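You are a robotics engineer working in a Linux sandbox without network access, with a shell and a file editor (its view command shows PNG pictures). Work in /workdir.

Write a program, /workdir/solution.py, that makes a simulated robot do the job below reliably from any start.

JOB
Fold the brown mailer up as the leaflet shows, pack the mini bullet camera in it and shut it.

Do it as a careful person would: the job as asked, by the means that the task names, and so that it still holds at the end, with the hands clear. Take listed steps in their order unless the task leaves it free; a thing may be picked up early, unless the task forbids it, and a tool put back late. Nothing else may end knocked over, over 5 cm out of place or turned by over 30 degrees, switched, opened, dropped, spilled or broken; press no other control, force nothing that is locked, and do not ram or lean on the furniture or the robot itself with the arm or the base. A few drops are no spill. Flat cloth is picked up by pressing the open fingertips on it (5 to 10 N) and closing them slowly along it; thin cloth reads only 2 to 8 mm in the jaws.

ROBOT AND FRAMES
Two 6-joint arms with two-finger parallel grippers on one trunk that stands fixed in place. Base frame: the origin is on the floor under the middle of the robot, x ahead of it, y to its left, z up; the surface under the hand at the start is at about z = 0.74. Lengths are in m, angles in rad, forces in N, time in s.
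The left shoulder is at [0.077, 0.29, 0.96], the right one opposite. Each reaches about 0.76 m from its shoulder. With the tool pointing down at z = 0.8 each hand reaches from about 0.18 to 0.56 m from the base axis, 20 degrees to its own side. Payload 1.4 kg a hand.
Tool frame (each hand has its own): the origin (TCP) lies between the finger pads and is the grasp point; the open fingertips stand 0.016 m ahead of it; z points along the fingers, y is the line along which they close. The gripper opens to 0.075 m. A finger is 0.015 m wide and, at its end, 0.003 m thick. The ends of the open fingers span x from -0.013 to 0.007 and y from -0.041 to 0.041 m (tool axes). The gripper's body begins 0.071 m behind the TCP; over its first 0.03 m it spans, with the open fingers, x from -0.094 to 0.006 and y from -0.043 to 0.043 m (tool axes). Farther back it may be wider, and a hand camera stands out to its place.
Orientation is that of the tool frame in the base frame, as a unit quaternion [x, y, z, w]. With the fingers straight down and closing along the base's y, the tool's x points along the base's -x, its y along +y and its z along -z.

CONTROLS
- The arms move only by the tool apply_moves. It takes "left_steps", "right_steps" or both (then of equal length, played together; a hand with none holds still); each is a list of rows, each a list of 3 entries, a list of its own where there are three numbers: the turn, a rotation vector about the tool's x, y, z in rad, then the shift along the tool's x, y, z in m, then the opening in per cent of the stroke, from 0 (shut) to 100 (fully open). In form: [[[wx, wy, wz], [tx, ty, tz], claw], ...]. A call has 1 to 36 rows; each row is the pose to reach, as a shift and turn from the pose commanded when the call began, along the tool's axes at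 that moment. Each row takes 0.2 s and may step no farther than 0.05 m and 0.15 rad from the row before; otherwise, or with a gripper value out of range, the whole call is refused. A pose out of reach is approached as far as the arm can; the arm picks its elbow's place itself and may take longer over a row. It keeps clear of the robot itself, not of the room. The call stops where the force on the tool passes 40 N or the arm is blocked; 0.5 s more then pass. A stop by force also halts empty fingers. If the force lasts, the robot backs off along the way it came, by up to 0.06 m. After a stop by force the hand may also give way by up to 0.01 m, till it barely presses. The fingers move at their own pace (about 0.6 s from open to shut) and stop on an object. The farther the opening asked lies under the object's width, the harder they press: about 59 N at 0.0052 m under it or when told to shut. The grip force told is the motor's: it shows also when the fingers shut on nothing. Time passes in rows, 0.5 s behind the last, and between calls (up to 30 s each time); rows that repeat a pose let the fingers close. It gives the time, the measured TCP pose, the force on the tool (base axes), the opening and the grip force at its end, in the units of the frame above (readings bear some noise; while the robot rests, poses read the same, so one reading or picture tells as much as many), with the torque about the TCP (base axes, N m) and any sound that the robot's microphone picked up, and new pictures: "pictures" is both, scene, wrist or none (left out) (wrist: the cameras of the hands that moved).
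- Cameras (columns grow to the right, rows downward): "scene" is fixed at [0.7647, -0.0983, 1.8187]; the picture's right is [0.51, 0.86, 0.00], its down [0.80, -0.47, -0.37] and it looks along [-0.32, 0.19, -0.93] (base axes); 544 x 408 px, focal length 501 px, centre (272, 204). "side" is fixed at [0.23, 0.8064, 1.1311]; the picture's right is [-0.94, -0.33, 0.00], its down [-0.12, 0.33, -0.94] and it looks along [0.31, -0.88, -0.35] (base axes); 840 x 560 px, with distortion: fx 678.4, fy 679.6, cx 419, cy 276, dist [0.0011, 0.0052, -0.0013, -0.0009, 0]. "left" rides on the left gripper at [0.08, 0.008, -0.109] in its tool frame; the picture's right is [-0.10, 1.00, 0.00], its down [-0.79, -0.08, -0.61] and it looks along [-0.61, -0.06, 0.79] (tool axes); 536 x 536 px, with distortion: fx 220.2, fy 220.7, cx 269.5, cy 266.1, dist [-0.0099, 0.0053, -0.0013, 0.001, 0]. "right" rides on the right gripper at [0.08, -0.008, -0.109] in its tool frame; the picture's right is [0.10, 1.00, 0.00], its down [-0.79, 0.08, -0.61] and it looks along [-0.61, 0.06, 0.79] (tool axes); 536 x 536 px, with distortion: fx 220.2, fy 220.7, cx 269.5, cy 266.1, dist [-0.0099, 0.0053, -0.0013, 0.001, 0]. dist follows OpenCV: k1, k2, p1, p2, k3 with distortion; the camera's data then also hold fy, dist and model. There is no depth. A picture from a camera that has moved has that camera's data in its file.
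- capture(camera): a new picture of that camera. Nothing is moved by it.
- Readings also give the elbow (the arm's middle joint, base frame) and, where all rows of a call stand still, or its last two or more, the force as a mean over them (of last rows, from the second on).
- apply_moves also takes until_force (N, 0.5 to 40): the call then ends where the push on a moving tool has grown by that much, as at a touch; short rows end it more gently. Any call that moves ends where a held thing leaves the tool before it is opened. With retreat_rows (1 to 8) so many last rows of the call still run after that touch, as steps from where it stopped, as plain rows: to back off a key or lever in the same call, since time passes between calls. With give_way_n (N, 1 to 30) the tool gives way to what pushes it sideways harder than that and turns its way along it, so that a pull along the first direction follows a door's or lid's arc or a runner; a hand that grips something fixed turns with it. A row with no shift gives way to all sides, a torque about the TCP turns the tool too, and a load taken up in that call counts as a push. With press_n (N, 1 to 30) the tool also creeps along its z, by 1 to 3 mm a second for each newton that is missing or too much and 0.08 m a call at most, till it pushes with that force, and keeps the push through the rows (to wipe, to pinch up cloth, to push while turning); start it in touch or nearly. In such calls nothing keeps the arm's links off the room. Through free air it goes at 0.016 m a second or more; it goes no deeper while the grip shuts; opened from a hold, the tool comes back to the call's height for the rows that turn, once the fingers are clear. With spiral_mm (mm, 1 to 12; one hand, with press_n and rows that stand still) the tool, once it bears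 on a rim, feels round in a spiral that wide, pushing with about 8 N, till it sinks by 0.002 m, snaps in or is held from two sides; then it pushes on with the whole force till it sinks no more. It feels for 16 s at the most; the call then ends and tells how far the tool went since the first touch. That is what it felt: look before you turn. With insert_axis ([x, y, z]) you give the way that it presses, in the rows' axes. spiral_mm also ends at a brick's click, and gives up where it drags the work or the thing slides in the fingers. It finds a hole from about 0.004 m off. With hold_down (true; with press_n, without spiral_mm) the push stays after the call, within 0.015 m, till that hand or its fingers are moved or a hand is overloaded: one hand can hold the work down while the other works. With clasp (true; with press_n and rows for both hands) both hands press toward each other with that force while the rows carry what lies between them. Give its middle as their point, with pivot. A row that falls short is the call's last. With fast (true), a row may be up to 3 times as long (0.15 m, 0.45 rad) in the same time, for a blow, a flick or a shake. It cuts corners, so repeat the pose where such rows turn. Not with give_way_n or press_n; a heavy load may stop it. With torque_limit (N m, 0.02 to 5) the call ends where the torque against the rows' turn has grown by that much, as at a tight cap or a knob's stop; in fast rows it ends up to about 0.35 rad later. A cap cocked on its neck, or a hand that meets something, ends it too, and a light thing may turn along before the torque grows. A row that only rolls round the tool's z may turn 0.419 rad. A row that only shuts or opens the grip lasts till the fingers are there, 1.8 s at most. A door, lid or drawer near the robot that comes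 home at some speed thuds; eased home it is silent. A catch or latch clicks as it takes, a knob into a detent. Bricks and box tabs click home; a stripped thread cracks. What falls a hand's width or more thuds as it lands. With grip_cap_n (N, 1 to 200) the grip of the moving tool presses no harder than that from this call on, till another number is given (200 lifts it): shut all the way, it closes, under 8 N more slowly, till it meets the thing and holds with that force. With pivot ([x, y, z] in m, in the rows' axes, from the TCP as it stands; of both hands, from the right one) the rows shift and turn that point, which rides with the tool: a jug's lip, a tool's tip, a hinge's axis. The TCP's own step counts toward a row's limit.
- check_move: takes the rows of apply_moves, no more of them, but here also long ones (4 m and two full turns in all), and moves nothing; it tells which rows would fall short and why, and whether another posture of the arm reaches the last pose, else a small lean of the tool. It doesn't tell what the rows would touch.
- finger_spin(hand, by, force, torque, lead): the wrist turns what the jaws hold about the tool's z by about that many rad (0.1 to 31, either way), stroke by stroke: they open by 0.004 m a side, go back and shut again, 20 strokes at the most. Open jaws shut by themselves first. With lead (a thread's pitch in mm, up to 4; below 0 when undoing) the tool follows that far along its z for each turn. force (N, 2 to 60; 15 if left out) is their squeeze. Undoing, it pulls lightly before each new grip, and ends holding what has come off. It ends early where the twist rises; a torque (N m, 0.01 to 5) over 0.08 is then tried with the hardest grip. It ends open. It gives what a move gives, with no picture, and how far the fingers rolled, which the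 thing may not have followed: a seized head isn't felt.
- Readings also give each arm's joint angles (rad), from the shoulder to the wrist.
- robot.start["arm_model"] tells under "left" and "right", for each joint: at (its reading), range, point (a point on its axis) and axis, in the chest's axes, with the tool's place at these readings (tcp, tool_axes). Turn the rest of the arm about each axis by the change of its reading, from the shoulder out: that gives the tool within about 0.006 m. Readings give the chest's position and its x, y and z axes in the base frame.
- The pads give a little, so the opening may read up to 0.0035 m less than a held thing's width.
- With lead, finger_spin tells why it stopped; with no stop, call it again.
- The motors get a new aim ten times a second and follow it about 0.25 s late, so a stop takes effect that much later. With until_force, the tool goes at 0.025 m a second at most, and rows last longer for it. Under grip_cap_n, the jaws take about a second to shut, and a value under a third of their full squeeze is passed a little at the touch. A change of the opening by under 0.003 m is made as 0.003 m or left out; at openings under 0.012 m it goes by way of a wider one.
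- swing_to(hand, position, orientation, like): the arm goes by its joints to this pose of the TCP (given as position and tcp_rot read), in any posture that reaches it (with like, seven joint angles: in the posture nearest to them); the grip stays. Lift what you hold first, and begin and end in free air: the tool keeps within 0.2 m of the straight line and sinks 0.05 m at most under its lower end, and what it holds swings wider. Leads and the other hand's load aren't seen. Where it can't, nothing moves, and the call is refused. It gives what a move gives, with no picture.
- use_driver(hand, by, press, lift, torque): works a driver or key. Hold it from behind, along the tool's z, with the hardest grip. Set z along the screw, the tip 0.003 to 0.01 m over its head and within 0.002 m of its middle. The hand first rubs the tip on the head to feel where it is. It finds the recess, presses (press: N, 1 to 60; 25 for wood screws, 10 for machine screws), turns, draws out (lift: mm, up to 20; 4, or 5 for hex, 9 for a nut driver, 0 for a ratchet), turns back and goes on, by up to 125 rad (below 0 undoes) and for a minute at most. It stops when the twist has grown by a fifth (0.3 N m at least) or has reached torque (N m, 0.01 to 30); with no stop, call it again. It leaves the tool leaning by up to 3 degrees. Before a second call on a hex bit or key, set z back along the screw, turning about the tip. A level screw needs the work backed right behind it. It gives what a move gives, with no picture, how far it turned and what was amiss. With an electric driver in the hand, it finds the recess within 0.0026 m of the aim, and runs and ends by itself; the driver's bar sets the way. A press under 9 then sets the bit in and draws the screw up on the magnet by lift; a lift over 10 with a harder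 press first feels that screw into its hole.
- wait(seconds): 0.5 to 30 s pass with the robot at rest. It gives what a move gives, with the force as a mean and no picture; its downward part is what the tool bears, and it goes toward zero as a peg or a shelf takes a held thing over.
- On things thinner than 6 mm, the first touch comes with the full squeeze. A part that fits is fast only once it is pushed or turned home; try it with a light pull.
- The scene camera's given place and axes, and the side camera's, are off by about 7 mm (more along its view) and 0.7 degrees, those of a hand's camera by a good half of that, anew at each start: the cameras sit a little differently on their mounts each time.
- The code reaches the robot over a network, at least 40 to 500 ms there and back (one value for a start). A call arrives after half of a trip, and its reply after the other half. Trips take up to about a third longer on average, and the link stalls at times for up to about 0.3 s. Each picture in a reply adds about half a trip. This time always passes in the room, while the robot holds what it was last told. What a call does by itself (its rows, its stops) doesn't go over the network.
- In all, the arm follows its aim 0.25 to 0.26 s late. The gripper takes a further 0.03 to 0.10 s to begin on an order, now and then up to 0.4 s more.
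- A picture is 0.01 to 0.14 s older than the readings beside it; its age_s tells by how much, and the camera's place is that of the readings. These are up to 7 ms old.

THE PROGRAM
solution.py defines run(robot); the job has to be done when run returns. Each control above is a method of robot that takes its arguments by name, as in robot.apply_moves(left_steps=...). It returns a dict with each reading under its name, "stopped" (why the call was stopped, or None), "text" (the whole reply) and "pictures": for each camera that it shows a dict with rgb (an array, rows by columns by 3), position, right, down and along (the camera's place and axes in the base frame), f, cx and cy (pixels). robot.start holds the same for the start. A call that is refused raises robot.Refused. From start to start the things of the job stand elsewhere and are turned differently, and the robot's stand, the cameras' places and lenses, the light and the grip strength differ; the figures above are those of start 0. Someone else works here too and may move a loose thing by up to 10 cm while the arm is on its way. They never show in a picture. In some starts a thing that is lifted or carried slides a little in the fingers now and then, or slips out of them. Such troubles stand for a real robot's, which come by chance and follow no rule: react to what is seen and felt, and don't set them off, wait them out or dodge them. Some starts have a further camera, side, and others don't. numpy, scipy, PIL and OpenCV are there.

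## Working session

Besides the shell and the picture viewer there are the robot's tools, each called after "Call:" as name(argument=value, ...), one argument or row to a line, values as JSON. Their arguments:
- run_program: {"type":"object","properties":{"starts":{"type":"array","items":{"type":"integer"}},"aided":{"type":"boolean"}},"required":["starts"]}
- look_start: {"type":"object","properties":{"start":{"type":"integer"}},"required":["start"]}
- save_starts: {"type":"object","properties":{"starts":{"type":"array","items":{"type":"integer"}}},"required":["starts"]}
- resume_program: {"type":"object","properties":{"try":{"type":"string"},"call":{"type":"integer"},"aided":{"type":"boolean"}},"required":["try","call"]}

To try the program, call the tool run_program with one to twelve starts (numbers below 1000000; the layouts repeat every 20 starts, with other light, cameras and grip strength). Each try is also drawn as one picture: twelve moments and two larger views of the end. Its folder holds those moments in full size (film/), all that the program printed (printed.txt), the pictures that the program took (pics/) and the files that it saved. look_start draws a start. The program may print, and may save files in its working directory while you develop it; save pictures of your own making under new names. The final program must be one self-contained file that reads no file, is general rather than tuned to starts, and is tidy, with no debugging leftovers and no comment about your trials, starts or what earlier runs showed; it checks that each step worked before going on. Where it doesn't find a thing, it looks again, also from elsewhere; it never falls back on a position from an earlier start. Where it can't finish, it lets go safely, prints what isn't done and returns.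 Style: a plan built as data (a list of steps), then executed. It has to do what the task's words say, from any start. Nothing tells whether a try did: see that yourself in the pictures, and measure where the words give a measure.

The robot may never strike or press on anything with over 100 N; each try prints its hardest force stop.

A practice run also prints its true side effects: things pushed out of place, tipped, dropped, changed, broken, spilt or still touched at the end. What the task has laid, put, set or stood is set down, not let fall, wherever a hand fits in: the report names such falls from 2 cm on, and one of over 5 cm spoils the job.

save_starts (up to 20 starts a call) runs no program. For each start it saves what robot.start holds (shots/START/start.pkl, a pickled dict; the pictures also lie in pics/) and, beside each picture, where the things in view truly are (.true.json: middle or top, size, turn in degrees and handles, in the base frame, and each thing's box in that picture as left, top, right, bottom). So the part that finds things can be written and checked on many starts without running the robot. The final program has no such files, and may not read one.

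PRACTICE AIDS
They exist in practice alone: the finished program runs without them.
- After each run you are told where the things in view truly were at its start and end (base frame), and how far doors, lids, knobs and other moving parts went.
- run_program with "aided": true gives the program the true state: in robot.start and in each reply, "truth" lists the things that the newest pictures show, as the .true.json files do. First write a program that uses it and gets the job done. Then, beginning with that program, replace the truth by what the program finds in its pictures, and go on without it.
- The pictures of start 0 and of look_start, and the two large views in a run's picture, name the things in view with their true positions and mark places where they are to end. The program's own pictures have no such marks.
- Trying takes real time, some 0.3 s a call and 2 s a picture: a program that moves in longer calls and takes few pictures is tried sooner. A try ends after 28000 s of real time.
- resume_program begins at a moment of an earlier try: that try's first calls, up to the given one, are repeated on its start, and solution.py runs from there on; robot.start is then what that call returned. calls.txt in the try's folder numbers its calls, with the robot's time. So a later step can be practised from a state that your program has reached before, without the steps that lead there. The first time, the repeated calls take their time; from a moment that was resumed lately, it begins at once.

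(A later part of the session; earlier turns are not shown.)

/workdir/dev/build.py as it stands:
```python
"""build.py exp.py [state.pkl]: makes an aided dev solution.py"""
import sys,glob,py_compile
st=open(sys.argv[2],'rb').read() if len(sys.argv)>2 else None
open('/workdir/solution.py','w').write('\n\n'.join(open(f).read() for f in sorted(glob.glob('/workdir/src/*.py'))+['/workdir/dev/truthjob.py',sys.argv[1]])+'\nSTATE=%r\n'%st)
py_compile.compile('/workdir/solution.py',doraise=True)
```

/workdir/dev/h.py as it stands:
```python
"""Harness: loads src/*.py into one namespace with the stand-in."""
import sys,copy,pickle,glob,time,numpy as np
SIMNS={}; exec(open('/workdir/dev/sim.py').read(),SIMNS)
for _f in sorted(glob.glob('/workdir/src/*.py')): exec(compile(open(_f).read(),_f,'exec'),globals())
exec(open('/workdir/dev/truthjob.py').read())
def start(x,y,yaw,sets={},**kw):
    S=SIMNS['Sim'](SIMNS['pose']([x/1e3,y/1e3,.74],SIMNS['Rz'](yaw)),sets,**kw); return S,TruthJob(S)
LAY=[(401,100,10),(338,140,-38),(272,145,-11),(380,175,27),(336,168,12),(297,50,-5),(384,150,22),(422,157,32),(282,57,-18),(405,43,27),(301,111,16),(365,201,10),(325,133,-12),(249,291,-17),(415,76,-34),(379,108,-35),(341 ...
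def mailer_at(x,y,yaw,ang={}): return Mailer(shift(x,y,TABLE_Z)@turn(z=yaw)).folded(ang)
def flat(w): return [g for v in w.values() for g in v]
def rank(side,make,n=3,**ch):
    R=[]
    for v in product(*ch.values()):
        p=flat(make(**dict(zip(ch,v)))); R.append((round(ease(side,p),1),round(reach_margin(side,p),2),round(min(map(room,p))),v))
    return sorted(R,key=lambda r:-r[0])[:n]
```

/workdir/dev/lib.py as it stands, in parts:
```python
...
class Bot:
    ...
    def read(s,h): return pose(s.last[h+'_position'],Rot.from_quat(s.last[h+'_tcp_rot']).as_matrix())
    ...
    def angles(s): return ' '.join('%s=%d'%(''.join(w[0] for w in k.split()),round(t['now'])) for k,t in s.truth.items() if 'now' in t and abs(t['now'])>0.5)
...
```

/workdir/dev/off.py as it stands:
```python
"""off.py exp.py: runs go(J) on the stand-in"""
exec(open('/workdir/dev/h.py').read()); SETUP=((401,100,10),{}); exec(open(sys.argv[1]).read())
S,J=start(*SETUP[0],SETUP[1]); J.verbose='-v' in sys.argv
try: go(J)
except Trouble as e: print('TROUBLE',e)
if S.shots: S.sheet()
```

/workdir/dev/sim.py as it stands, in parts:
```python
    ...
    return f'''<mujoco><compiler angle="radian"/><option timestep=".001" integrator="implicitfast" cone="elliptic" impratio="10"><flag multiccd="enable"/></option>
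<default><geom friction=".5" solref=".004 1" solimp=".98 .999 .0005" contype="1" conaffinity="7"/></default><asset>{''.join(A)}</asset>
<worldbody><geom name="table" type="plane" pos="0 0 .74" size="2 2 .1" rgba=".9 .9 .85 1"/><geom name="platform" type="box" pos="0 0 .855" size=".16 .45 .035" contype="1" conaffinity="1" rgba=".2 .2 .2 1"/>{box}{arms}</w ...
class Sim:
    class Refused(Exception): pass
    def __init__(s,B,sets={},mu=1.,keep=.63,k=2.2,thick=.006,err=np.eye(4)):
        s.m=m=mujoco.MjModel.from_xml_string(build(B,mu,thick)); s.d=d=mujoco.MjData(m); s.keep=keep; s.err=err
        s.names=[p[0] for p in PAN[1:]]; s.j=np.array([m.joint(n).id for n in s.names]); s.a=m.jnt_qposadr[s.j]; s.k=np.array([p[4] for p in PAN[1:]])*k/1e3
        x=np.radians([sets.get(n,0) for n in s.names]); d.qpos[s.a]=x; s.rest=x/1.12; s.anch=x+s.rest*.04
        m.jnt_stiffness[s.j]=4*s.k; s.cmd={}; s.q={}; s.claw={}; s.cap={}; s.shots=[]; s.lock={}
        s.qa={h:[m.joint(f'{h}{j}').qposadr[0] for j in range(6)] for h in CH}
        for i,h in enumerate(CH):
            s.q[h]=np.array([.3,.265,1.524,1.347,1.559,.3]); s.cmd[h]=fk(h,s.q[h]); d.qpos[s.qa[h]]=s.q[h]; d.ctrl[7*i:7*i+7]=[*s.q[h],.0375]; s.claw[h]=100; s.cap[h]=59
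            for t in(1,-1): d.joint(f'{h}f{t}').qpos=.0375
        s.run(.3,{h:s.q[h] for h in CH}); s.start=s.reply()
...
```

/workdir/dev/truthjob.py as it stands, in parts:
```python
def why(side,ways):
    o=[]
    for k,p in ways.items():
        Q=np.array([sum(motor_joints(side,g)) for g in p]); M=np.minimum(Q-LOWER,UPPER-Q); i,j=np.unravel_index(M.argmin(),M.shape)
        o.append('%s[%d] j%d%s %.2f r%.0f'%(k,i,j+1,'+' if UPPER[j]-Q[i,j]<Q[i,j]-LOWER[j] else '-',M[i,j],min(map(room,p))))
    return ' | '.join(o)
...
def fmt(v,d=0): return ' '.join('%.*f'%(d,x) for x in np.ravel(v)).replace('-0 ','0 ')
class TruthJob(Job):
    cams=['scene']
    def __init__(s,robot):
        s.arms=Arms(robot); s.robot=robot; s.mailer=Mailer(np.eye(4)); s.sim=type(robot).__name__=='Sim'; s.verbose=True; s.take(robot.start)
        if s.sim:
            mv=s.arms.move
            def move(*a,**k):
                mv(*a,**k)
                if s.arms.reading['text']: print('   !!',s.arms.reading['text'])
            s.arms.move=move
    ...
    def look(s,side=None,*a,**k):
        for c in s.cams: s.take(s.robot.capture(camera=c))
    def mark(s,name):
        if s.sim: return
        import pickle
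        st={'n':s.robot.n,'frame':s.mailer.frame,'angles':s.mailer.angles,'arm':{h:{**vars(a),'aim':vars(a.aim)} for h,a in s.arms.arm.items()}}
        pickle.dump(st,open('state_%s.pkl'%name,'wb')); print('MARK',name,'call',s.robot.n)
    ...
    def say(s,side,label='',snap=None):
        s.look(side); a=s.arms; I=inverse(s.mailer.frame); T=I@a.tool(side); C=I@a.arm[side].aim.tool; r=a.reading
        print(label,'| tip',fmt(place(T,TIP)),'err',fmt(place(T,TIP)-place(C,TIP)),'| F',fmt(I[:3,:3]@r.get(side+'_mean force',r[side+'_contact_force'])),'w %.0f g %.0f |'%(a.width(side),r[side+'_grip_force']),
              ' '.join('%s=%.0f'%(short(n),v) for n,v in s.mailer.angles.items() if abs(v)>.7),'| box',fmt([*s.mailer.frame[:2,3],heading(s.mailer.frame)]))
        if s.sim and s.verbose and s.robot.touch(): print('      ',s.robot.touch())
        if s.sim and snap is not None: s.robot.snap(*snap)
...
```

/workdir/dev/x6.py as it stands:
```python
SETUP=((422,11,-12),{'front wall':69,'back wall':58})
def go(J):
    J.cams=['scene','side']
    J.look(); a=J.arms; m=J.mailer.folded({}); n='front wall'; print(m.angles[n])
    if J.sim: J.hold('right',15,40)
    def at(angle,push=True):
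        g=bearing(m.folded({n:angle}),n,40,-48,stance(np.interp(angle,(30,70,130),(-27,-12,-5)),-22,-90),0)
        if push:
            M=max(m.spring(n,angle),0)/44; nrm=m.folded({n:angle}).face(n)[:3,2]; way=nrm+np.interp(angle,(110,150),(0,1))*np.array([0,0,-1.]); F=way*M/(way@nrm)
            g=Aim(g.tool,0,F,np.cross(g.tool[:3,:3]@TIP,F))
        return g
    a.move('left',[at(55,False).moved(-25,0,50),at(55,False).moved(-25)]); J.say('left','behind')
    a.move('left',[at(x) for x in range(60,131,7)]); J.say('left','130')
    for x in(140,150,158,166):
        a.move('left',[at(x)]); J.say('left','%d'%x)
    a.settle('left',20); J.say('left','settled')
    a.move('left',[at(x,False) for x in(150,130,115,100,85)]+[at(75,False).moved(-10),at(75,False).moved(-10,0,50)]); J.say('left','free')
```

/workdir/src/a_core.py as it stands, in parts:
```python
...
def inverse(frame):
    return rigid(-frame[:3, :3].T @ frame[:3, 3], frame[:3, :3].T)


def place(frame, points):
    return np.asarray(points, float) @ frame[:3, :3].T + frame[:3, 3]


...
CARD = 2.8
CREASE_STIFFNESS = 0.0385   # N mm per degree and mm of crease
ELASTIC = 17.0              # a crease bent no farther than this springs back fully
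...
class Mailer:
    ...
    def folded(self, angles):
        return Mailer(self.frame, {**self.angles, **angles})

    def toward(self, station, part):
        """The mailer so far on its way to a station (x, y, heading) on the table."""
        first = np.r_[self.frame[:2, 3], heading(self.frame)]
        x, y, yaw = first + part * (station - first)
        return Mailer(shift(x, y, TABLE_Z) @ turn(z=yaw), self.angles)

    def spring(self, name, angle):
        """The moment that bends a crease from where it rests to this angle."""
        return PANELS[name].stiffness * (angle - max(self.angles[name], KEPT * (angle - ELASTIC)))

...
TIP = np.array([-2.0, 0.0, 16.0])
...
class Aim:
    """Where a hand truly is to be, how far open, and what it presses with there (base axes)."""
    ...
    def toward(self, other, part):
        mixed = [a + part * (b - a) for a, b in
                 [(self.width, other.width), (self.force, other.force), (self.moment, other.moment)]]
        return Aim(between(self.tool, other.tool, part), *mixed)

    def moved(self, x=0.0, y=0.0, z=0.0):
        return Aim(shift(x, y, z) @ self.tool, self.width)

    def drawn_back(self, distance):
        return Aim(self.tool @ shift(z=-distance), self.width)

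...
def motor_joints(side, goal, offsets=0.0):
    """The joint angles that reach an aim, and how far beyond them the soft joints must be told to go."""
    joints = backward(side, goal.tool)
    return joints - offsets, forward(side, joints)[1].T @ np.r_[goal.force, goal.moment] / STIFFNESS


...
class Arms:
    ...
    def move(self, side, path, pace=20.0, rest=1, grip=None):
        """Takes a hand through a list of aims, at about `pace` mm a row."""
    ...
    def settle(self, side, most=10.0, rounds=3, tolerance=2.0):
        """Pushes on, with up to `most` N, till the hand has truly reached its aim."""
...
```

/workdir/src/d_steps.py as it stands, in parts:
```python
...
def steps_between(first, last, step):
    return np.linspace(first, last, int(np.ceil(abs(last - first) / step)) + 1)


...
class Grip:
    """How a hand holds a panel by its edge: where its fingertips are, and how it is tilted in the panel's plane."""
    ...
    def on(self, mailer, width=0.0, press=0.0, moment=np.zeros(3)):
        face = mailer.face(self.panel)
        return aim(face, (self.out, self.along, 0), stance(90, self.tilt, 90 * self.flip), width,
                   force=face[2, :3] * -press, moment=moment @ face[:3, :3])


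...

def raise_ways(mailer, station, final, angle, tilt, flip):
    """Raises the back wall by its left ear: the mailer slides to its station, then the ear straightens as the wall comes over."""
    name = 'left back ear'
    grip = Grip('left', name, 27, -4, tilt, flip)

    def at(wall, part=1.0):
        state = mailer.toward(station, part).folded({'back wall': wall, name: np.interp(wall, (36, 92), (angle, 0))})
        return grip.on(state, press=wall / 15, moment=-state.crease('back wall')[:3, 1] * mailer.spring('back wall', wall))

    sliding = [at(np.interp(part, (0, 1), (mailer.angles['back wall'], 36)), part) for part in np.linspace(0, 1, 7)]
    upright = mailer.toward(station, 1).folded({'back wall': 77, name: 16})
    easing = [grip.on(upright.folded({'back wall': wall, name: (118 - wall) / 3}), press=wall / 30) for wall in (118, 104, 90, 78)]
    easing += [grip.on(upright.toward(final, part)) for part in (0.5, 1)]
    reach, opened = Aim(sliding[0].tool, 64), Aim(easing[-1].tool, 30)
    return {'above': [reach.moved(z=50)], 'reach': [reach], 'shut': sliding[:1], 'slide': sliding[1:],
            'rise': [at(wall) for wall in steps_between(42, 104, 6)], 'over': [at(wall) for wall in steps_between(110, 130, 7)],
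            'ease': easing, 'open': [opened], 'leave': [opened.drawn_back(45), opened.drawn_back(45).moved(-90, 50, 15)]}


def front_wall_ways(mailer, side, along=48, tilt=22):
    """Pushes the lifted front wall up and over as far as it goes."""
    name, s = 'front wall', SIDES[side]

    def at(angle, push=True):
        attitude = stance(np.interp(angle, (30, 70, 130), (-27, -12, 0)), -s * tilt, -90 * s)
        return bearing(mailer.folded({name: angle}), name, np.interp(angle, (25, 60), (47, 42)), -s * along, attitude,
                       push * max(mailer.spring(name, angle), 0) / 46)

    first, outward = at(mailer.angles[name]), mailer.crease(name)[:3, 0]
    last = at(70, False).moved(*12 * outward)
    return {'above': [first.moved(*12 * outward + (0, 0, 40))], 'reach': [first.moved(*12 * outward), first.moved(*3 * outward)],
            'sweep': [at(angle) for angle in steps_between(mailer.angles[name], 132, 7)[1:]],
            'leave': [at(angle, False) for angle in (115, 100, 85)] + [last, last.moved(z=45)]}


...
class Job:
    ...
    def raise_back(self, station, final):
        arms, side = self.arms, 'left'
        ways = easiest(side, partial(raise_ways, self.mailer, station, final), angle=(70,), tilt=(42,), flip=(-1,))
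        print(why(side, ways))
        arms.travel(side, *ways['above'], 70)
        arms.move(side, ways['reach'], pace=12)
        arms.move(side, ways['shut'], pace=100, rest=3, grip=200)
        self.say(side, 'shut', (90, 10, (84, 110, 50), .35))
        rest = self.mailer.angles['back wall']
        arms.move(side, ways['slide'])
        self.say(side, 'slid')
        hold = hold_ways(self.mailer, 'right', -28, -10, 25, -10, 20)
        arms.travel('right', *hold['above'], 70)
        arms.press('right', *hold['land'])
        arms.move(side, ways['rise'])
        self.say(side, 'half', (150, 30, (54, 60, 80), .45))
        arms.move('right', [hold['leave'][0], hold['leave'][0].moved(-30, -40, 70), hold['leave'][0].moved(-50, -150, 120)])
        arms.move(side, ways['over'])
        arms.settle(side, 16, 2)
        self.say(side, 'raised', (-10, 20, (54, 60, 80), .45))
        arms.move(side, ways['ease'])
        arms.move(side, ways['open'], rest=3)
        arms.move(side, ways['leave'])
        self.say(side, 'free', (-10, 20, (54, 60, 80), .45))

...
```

Call:
resume_program(
  try="031_start0",
  call=101,
  aided=true,
)

```text
start 0: the program ran to its end; ended at 166 s after 28 calls; force stops 0; side effects: mailer is still touched; picture: runs/033_start0/film.png
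truly, at the start (base frame, m): brown mailer middle [0.401, 0.1, 0.741], turned -80.0 degrees; mini bullet camera middle [0.537, -0.235, 0.761], turned 145.0 degrees; brown mailer inside top [0.405, 0.101, 0.743], turned -80.0 degrees; brown mailer front wall middle [0.319, 0.086, 0.741], turned to 0.0 degrees (shut 90.0, open 0.0); brown mailer left front ear middle [0.301, 0.199, 0.741], turned to -0.0 degrees (shut 90.0, open 0.0); brown mailer left outer wall middle [0.38, 0.221, 0.741], turned to -0.0 degrees (shut 90.0, open 0.0); brown mailer right front ear middle [0.339, -0.025, 0.741], turned to -0.0 degrees (shut 90.0, open 0.0); brown mailer left wall top middle [0.375, 0.253, 0.741], turned to 0.0 degrees (shut 90.0, open 0.0); brown mailer back wall middle [0.483, 0.114, 0.741], turned to -0.0 degrees (shut 90.0, open 0.0); brown mailer left inner wall middle [0.369, 0.284, 0.741], turned to 0.0 degrees (shut 90.0, open 0.0); brown mailer right outer wall middle [0.421, -0.02, 0.741], turned to -0.0 degrees (shut 90.0, open 0.0); brown mailer left back ear middle [0.462, 0.226, 0.741], turned to 0.0 degrees (shut 90.0, open 0.0); brown mailer right wall top middle [0.427, -0.052, 0.741], turned to 0.0 degrees (shut 90.0, open 0.0); brown mailer right back ear middle [0.5, 0.002, 0.741], turned to 0.0 degrees (shut 90.0, open 0.0); brown mailer right inner wall middle [0.432, -0.084, 0.741], turned to 0.0 degrees (shut 90.0, open 0.0); brown mailer lid middle [0.563, 0.128, 0.741], turned to -0.0 degrees (shut 90.0, open 0.0)
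truly, at the end (base frame, m): brown mailer middle [0.422, 0.011, 0.741], turned -102.0 degrees; mini bullet camera middle [0.537, -0.235, 0.761], turned 145.0 degrees; brown mailer inside top [0.426, 0.01, 0.743], turned -102.0 degrees; brown mailer right outer wall middle [0.397, -0.109, 0.742], turned to 0.0 degrees (shut 90.0, open 0.0); brown mailer back wall middle [0.49, -0.003, 0.766], turned to 58.5 degrees (shut 90.0, open 0.0); brown mailer right back ear middle [0.466, -0.114, 0.765], turned to 0.2 degrees (shut 90.0, open 0.0); brown mailer front wall middle [0.37, 0.022, 0.77], turned to 90.9 degrees (shut 90.0, open 0.0); brown mailer right front ear middle [0.336, -0.084, 0.769], turned to -29.1 degrees (shut 90.0, open 0.0); brown mailer left front ear middle [0.381, 0.133, 0.769], turned to -29.1 degrees (shut 90.0, open 0.0); brown mailer right wall top middle [0.391, -0.14, 0.742], turned to 0.2 degrees (shut 90.0, open 0.0); brown mailer right lid wing middle [0.512, -0.113, 0.836], turned to 0.2 degrees (shut 90.0, open 0.0); brown mailer right inner wall middle [0.384, -0.171, 0.742], turned to 0.2 degrees (shut 90.0, open 0.0); brown mailer lid middle [0.532, -0.012, 0.835], turned to -1.0 degrees (shut 90.0, open 0.0); brown mailer left outer wall middle [0.447, 0.131, 0.742], turned to 0.0 degrees (shut 90.0, open 0.0); brown mailer left wall top middle [0.454, 0.163, 0.742], turned to 0.8 degrees (shut 90.0, open 0.0); brown mailer left back ear middle [0.505, 0.109, 0.769], turned to 20.3 degrees (shut 90.0, open 0.0)
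truly, parts that move: brown mailer front wall turns from 90 (shut) to 0 (open) degrees: 0 at the start, 0 to 154.4 on the way, 90.9 at the end; brown mailer left front ear turns from 90 (shut) to 0 (open) degrees: -0 at the start, -56.7 to -0 on the way, -29.1 at the end; brown mailer left outer wall turns from 90 (shut) to 0 (open) degrees: -0 at the start, -0 to -0 on the way, 0 at the end; brown mailer right front ear turns from 90 (shut) to 0 (open) degrees: -0 at the start, -56.7 to -0 on the way, -29.1 at the end; brown mailer left wall top turns from 90 (shut) to 0 (open) degrees: 0 at the start, 0 to 0.8 on the way, 0.8 at the end; brown mailer back wall turns from 90 (shut) to 0 (open) degrees: -0 at the start, -0 to 58.5 on the way, 58.5 at the end; brown mailer left inner wall turns from 90 (shut) to 0 (open) degrees: 0 at the start, 0 to 0 on the way, 0 at the end; brown mailer right outer wall turns from 90 (shut) to 0 (open) degrees: -0 at the start, -0 to -0 on the way, 0 at the end
69.4
behind | tip -112 43 28 err -2 0 -0 | F 0 0 2 w 0 g 0 | fw=69 bw=58 l=-1 lfe=-1 lbe=20 lwt=1 llw=-8 rfe=-1 | box 422 11 -12
130 | tip -14 48 37 err 18 0 2 | F -3 0 4 w 0 g 0 | fw=136 bw=58 l=-1 lfe=-4 lbe=20 lwt=1 llw=-8 rfe=-4 | box 422 11 -12
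140 | tip -12 48 34 err 14 0 3 | F -6 0 8 w 0 g 0 | fw=140 bw=58 l=-1 lfe=-11 lbe=20 lwt=1 llw=-8 rfe=-11 | box 422 11 -12
150 | tip -10 48 32 err 11 0 6 | F -3 0 10 w 0 g 0 | fw=143 bw=58 l=-1 lfe=-19 lbe=20 lwt=1 llw=-8 rfe=-19 | box 422 11 -12
158 | tip -9 48 29 err 10 0 8 | F -5 1 13 w 0 g 0 | fw=147 bw=58 l=-1 lfe=-28 lbe=20 lwt=1 llw=-8 rfe=-28 | box 422 11 -12
166 | tip -7 48 26 err 9 0 11 | F -3 1 15 w 0 g 0 | fw=152 bw=58 l=-1 lfe=-46 lbe=20 lwt=1 llw=-8 rfe=-46 | box 422 11 -12
settled | tip -9 47 22 err 8 -1 6 | F -6 7 23 w 0 g 0 | fw=154 bw=58 l=-1 lfe=-57 lbe=20 lwt=1 llw=-8 rfe=-57 | box 422 11 -12
free | tip -80 44 87 err 0 -2 -1 | F 1 0 -1 w 0 g 0 | fw=91 bw=58 l=-1 lfe=-29 lbe=20 lwt=1 llw=-8 rfe=-29 | box 422 11 -12
```

```bash
cd /workdir
python dev/off.py dev/x6.py -v | cut -c1-420; cat runs/033_start0/calls.txt | tail -32 | cut -c1-100
```

```text
68.91118003875778
behind | tip -111 43 28 err 0 0 -0 | F 0 1 5 w -3 g 36 | fw=69 bw=56 l=-1 | box 422 11 -12
       f>rfA @13 -46 3 F0.1 0.3 15.8; f>rfB @14 -46 3 F0 0.3 7.5
130 | tip -44 47 39 err -11 -1 3 | F -14 1 13 w -3 g 34 | fw=110 bw=56 l=-1 | box 423 11 -12
       f>rfA @13 -46 3 F0 -0.6 21.8; f>rfB @14 -46 3 F-0.1 -0.7 9.9; fw>lfA @-43 54 36 F-7.1 0.2 11.7
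140 | tip -40 47 37 err -12 -1 6 | F -13 1 16 w -3 g 34 | fw=117 bw=56 l=-1 | box 423 11 -12
       f>rfA @13 -46 3 F-0.1 -0.5 22.1; f>rfB @13 -46 3 F-0.2 -0.6 8.6; fw>lfA @-39 54 34 F-6.1 0.4 14.7
150 | tip -35 47 33 err -11 -1 8 | F -12 2 18 w -3 g 34 | fw=128 bw=56 l=-1 | box 423 11 -12
       f>rfA @13 -46 3 F-0.3 -0.1 21.4; f>rfB @14 -46 3 F-0.3 -0.2 7.2; fw>lfA @-33 54 31 F-6.3 0.4 15.2
158 | tip -32 47 31 err -11 -1 10 | F -12 2 20 w -3 g 35 | fw=133 bw=56 l=-1 lfe=-3 rfe=-3 | box 423 11 -13
       f>lfe @-51 90 3 F-0.3 -0.1 7.4; f>rfe @-51 -90 3 F-0.3 0 7.4; f>rfA @13 -46 3 F0.5 1.4 17.3; f>rfB @14 -46 3 F0.5 0.8 0.9; fw>lfA @-30 54 28 F-4 1.5 20.1; lfe>low @-51 93 3 F0.1 0.2 -2.3; rfe>row @-51 -93 3 F0.1 -0.3 -2.3
166 | tip -31 47 30 err -13 -1 15 | F -12 2 23 w -3 g 35 | fw=135 bw=56 l=-1 lfe=-4 rfe=-4 | box 423 10 -13
       f>lfe @-51 90 3 F0.2 0 19.7; f>rfe @-51 -90 3 F0.2 -0.1 19.7; f>rfA @13 -46 3 F-0.2 -0.2 22.6; f>rfB @14 -46 3 F-0.4 -0.3 7.2; fw>lfA @-30 54 28 F-6.9 1.2 19.8; lfe>low @-51 93 3 F-0.1 0 -3.2; rfe>row @-51 -93 3 F0 -0.4 -3.1
settled | tip -30 47 29 err -11 -1 14 | F -9 3 31 w -3 g 33 | fw=137 bw=56 l=-1 lfe=-8 rfe=-8 | box 424 10 -13
       f>lfe @-51 90 3 F1.2 0.2 79.7; f>rfe @-51 -90 3 F1.2 -0.4 79.8; f>rfA @13 -46 3 F0.3 -0.4 24.4; f>rfB @13 -46 3 F-0.7 -0.5 6.2; fw>lfA @-29 54 27 F-12.8 2.6 28.6; lfe>low @-51 93 3 F-0.1 0 -2; rfe>row @-51 -93 3 F-0.1 -0.5 -2
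free | tip -83 45 89 err 0 0 1 | F 1 1 -4 w -3 g 36 | fw=76 bw=56 l=-1 | box 424 10 -13
       f>rfA @13 -46 3 F0.3 -0.4 24; f>rfB @13 -46 3 F-0.2 -0.3 3.2
98 143.7 s apply_moves
99 143.8 s capture
100 146.3 s apply_moves
101 146.4 s capture
102 146.6 s capture
103 146.8 s capture
104 148.8 s apply_moves
105 148.9 s capture
106 149.1 s capture
107 152.4 s apply_moves
108 152.5 s capture
109 152.7 s capture
110 153.8 s apply_moves
111 153.9 s capture
112 154.1 s capture
113 155.2 s apply_moves
114 155.4 s capture
115 155.6 s capture
116 156.7 s apply_moves
117 156.8 s capture
118 157.0 s capture
119 158.1 s apply_moves
120 158.2 s capture
121 158.4 s capture
122 159.7 s apply_moves
123 160.8 s apply_moves
124 161.8 s apply_moves
125 161.9 s capture
126 162.1 s capture
127 165.6 s apply_moves
128 165.8 s capture
129 165.9 s capture
```

View /workdir/runs/033_start0/film.png

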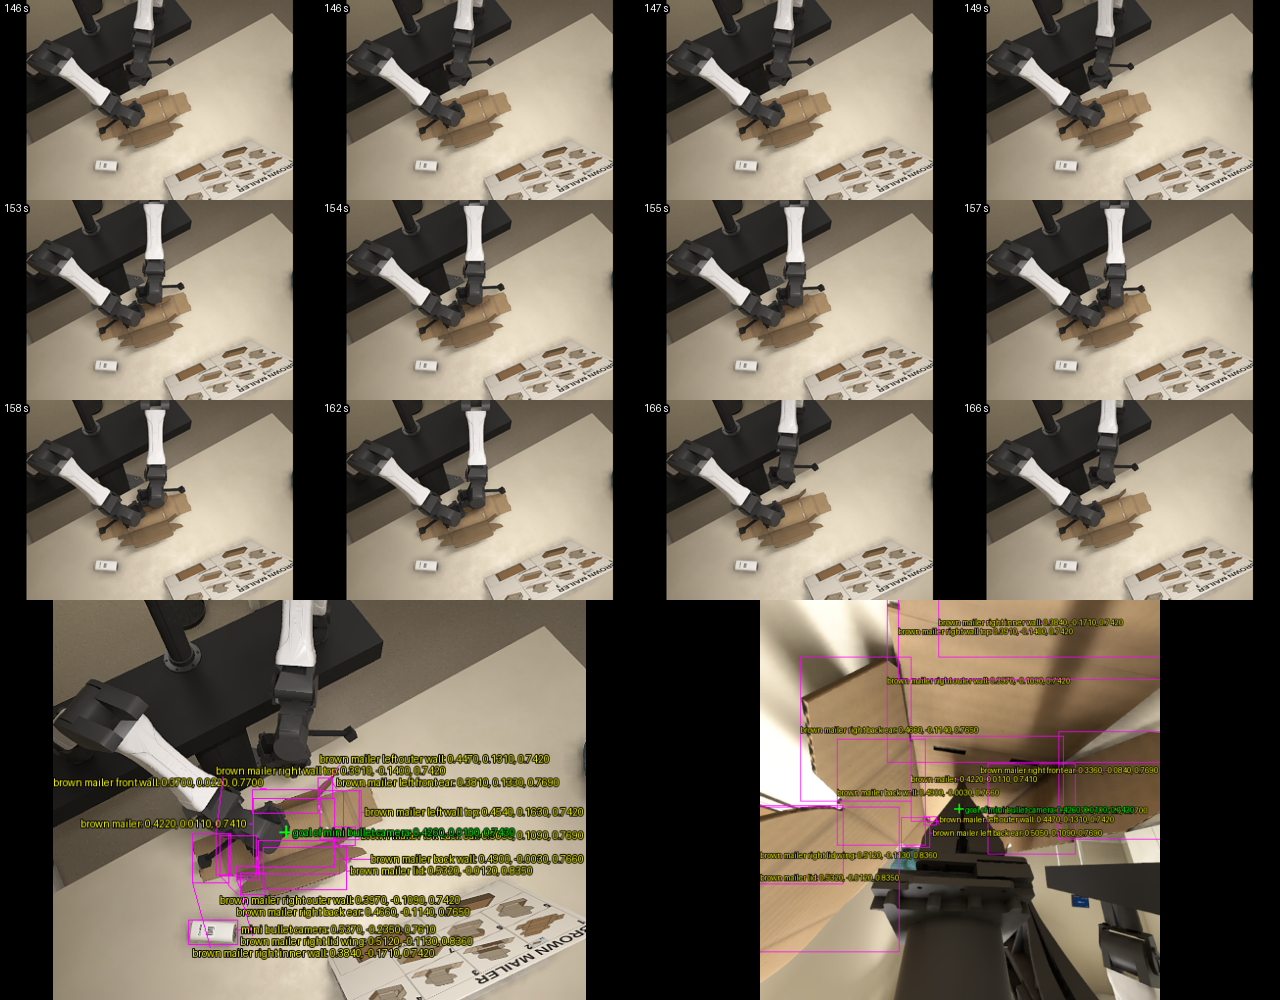

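```bash
cd /workdir; sed -i 's/keep=.63,k=2.2/keep=.63,k=1.5/; s/<default><geom friction=".5"/<default><geom friction=".35"/; s/size="2 2 .1" rgba/size="2 2 .1" friction=".5" rgba/; s/mu=1.,keep/mu=.8,keep/' dev/sim.py
sed -i 's/CREASE_STIFFNESS = 0.0385 /CREASE_STIFFNESS = 0.027  /' src/a_core.py
sed -i "s/cams=\['scene'\]/cams=['scene','side']/" dev/truthjob.py
python - <<'E'
import re
s=open('src/d_steps.py').read()
a=s.index('def raise_ways'); b=s.index('def front_wall_ways')
s=s[:a]+'''def raise_ways(mailer, station, final, angle, tilt, flip):
    """Raises the back wall by its left ear: the mailer slides to its station, then the ear straightens as the wall comes over."""
    name = 'left back ear'
    grip = Grip('left', name, 25, -6, tilt, flip)

    def at(wall, part=1.0):
        state = mailer.toward(station, part).folded({'back wall': wall, name: np.interp(wall, (36, 92, 130, 156), (angle, 0, -25, -60))})
        press = np.interp(wall, (0, 110, 135, 156), (0, 7, 10, 20))
        crease = state.crease('back wall')
        lever = -place(inverse(crease) @ grip.on(state).tool, TIP)[0]
        moment = mailer.spring('back wall', wall) + np.interp(wall, (135, 156), (0, 300)) - press * lever
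        return grip.on(state, press=press, moment=-crease[:3, 1] * moment)

    sliding = [at(np.interp(part, (0, 1), (mailer.angles['back wall'], 36)), part) for part in np.linspace(0, 1, 7)]
    upright = mailer.toward(station, 1).folded({'back wall': 90, name: 12})
    easing = [grip.on(upright.folded({'back wall': wall, name: np.interp(wall, (90, 145), (12, -40))}), press=(wall - 70) / 8)
              for wall in (145, 132, 118, 104, 90)]
    easing += [grip.on(upright.toward(final, part)) for part in (0.5, 1)]
    reach, opened = Aim(sliding[0].tool, 64), Aim(easing[-1].tool, 30)
    return {'above': [reach.moved(z=50)], 'reach': [reach], 'shut': sliding[:1], 'slide': sliding[1:],
            'rise': [at(wall) for wall in steps_between(42, 104, 6)], 'over': [at(wall) for wall in steps_between(110, 156, 5)],
            'ease': easing, 'open': [opened], 'leave': [opened.drawn_back(45), opened.drawn_back(45).moved(-90, 50, 15)]}


'''+s[b:]
s=s.replace("""        arms.move(side, ways['over'])
        arms.settle(side, 16, 2)""","""        arms.move(side, ways['over'][:6])
        self.say(side, '135')
        arms.move(side, ways['over'][6:])
        self.say(side, 'over')
        arms.settle(side, 26, 2)""")
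open('src/d_steps.py','w').write(s)
E
cat > dev/x7.py <<'E'
SETUP=((350,80,42),{'left back ear':55})
def go(J):
    J.look()
    J.raise_back((355,30,0),(425,15,-4))
    J.mark('back')
E
python dev/off.py dev/x7.py -v | cut -c1-330; python dev/build.py dev/x7.py runs/025_start0/state_dragged.pkl
```

```text
TROUBLE the left arm cannot get there
```

```bash
cd /workdir; cat > /tmp/a.py <<'E'
exec(open('/workdir/dev/h.py').read())
m=mailer_at(350,80,42,{'left back ear':55})
for st in [(355,30,0),(355,30,-15),(380,30,0),(380,60,0),(380,60,-15),(380,30,-15),(380,30,15)]:
  for tilt in (30,42):
    w=raise_ways(m,np.array(st),np.array((425,15,-4)),70,tilt,-1); print(st,tilt,why('left',{k:w[k] for k in('shut','slide','rise','over','ease')}))
w=raise_ways(m,np.array((355,30,0)),np.array((425,15,-4)),70,42,-1)
for g in w['over']: print(fmt(sum(motor_joints('left',g)),2),fmt(motor_joints('left',g)[1],2),fmt(g.moment))
E
python /tmp/a.py
```

```text
(355, 30, 0) 30 shut[0] j4+ 0.76 r38 | slide[0] j4+ 0.75 r54 | rise[11] j6- 0.32 r-0 | over[10] j6- -0.38 r6 | ease[0] j6- -0.26 r-3
(355, 30, 0) 42 shut[0] j4+ 0.47 r13 | slide[0] j4+ 0.46 r30 | rise[11] j6- 0.49 r32 | over[10] j6- -0.24 r37 | ease[0] j6- -0.05 r28
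(355, 30, -15) 30 shut[0] j4+ 0.76 r38 | slide[2] j4+ 0.66 r54 | rise[11] j6- -0.11 r-0 | over[10] j6- -0.72 r6 | ease[0] j6- -0.64 r-3
(355, 30, -15) 42 shut[0] j4+ 0.47 r13 | slide[3] j4+ 0.31 r30 | rise[11] j6- 0.13 r32 | over[10] j6- -0.58 r37 | ease[0] j6- -0.41 r28
(380, 30, 0) 30 shut[0] j4+ 0.76 r38 | slide[1] j4+ 0.74 r54 | rise[11] j6- 0.31 r-0 | over[10] j6- -0.41 r6 | ease[0] j6- -0.28 r-3
(380, 30, 0) 42 shut[0] j4+ 0.47 r13 | slide[2] j4+ 0.43 r30 | rise[11] j6- 0.48 r32 | over[10] j6- -0.28 r37 | ease[0] j6- -0.08 r28
(380, 60, 0) 30 shut[0] j4+ 0.76 r38 | slide[1] j4+ 0.73 r54 | rise[11] j6- 0.15 r-0 | over[10] j6- -0.51 r6 | ease[0] j6- -0.41 r-3
(380, 60, 0) 42 shut[0] j4+ 0.47 r13 | slide[2] j4+ 0.41 r30 | rise[11] j6- 0.36 r32 | over[10] j6- -0.37 r37 | ease[0] j6- -0.19 r28
(380, 60, -15) 30 shut[0] j4+ 0.76 r38 | slide[3] j4+ 0.61 r54 | rise[11] j6- -0.25 r-0 | over[10] j6- -0.84 r6 | ease[0] j6- -0.77 r-3
(380, 60, -15) 42 shut[0] j4+ 0.47 r13 | slide[4] j4+ 0.22 r30 | rise[11] j6- 0.01 r32 | over[10] j6- -0.71 r37 | ease[0] j6- -0.54 r28
(380, 30, -15) 30 shut[0] j4+ 0.76 r38 | slide[3] j4+ 0.62 r54 | rise[11] j6- -0.12 r-0 | over[10] j6- -0.75 r6 | ease[0] j6- -0.65 r-3
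(380, 30, -15) 42 shut[0] j4+ 0.47 r13 | slide[5] j4+ 0.18 r30 | rise[11] j6- 0.12 r32 | over[10] j6- -0.61 r37 | ease[0] j6- -0.43 r28
(380, 30, 15) 30 shut[0] j4+ 0.76 r38 | slide[0] j4+ 0.79 r54 | rise[6] j3+ 0.59 r-0 | over[10] j6- -0.05 r6 | ease[0] j6- 0.11 r-3
(380, 30, 15) 42 shut[0] j4+ 0.47 r13 | slide[0] j4+ 0.50 r30 | rise[11] j3+ 0.62 r32 | over[10] j6- 0.08 r37 | ease[0] j6- 0.28 r28
0.16 0.49 2.27 0.17 0.86 -1.65 0.00 0.03 0.02 0.03 0.07 -0.00 91 -194 -0
0.17 0.47 2.32 0.13 0.88 -1.71 -0.00 0.03 0.02 0.04 0.07 -0.00 97 -185 0
0.18 0.45 2.37 0.08 0.91 -1.77 0.00 0.03 0.02 0.05 0.07 0.00 102 -173 -0
0.20 0.43 2.42 0.03 0.94 -1.83 -0.00 0.03 0.02 0.07 0.07 0.01 107 -158 -0
0.21 0.42 2.48 -0.02 0.97 -1.88 0.00 0.04 0.03 0.09 0.07 0.01 111 -139 -0
0.24 0.40 2.51 -0.03 1.01 -1.97 0.00 0.04 0.03 0.10 0.07 0.02 113 -126 -0
0.27 0.39 2.53 -0.01 1.08 -2.06 0.00 0.05 0.03 0.12 0.07 0.02 121 -133 0
0.31 0.38 2.56 0.00 1.16 -2.13 -0.00 0.06 0.04 0.16 0.07 0.02 133 -144 0
0.36 0.38 2.59 0.01 1.24 -2.20 0.00 0.07 0.05 0.20 0.06 0.03 139 -142 -0
0.41 0.38 2.63 0.02 1.32 -2.25 -0.00 0.08 0.06 0.24 0.04 0.03 139 -122 0
0.47 0.39 2.67 0.01 1.41 -2.30 0.00 0.08 0.06 0.29 0.01 0.03 132 -85 -0
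```

```bash
cd /workdir; sed -i 's/(355,30,0),/(360,30,22),/' dev/x7.py; python dev/off.py dev/x7.py -v | cut -c1-330; python dev/build.py dev/x7.py runs/025_start0/state_dragged.pkl
```

```text
above[0] j4+ 0.34 r63 | reach[0] j4+ 0.47 r13 | shut[0] j4+ 0.47 r13 | slide[0] j4+ 0.54 r30 | rise[11] j3+ 0.40 r32 | over[5] j3+ 0.24 r27 | ease[0] j3+ 0.22 r25 | open[0] j5- 0.75 r34 | leave[1] j6- 0.62 r64
shut | tip 90 99 26 err 1 -3 1 | F -5 2 3 w 2 g 59 | lbe=69 | box 354 77 43
       lbe>lfA @96 102 29 F-0.2 54.5 -22.8; lbe>lfB @96 100 30 F0.2 -54.3 22.8
slid | tip 71 98 41 err -3 4 -1 | F 7 -2 1 w 2 g 59 | bw=33 l=-2 lbe=72 | box 350 33 21
       lbe>lfA @74 101 48 F10.8 55.6 -16.8; lbe>lfB @74 98 49 F-10.8 -54.8 19.3
half | tip 47 117 36 err 0 1 -1 | F 4 -2 3 w -0 g 59 | bw=104 lbe=-4 | box 352 29 18
       f>rfA @-29 -1 3 F-4.5 -5.6 58.2; lbe>lfA @49 122 31 F31.2 -1 -14.1; lbe>lfB @42 116 54 F-26.7 9.4 9.6
   !! HIT left body/left lid wing
   !! HIT left body/left lid wing
135 | tip 65 110 25 err -12 12 -11 | F 1 -1 7 w 2 g 59 | fw=1 bw=107 l=31 lfe=27 lbe=-52 low=29 llw=4 row=-1 | box 336 25 30
       lb>llw @-33 92 120 F0 -0.3 -1.3; lbe>lfA @58 103 52 F34.3 -49 12.5; lbe>lfB @58 107 53 F-33.8 45.1 -8.5
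   !! HIT left body/lid left body/left lid wing
over | tip 62 100 36 err -7 4 1 | F -6 14 38 w 2 g 59 | bw=119 l=28 lfe=24 lbe=-86 low=25 llw=3 row=-1 | box 344 18 33
       lb>l @-49 82 101 F-0.3 0.1 -0.4; lb>llw @-49 94 100 F-0.6 0.3 -1; lbe>lfA @62 90 40 F-8.1 -64.1 -11.7; lbe>lfB @64 94 61 F6.5 49.2 35.5
   !! HIT left body/lid left body/left lid wing
   !! HIT left body/lid left body/left lid wing
raised | tip 65 97 36 err -2 -12 0 | F -4 4 18 w -1 g 49 | fw=1 bw=114 l=34 lfe=28 lbe=-91 low=30 | box 361 9 37
       lbe>lfA @40 89 56 F-33.3 -86 19.5; lbe>lfB @67 90 60 F27.9 34.2 3.4
   !! HIT left body/lid left body/left lid wing
   !! HIT left body/lid
   !! HIT left body/lid left body/tuck flap
free | tip 139 208 82 err 0 0 -0 | F 1 -6 -2 w 30 g 0 | bw=63 l=15 lfe=11 lbe=-23 low=11 rfe=1 row=1 | box 575 45 83
```

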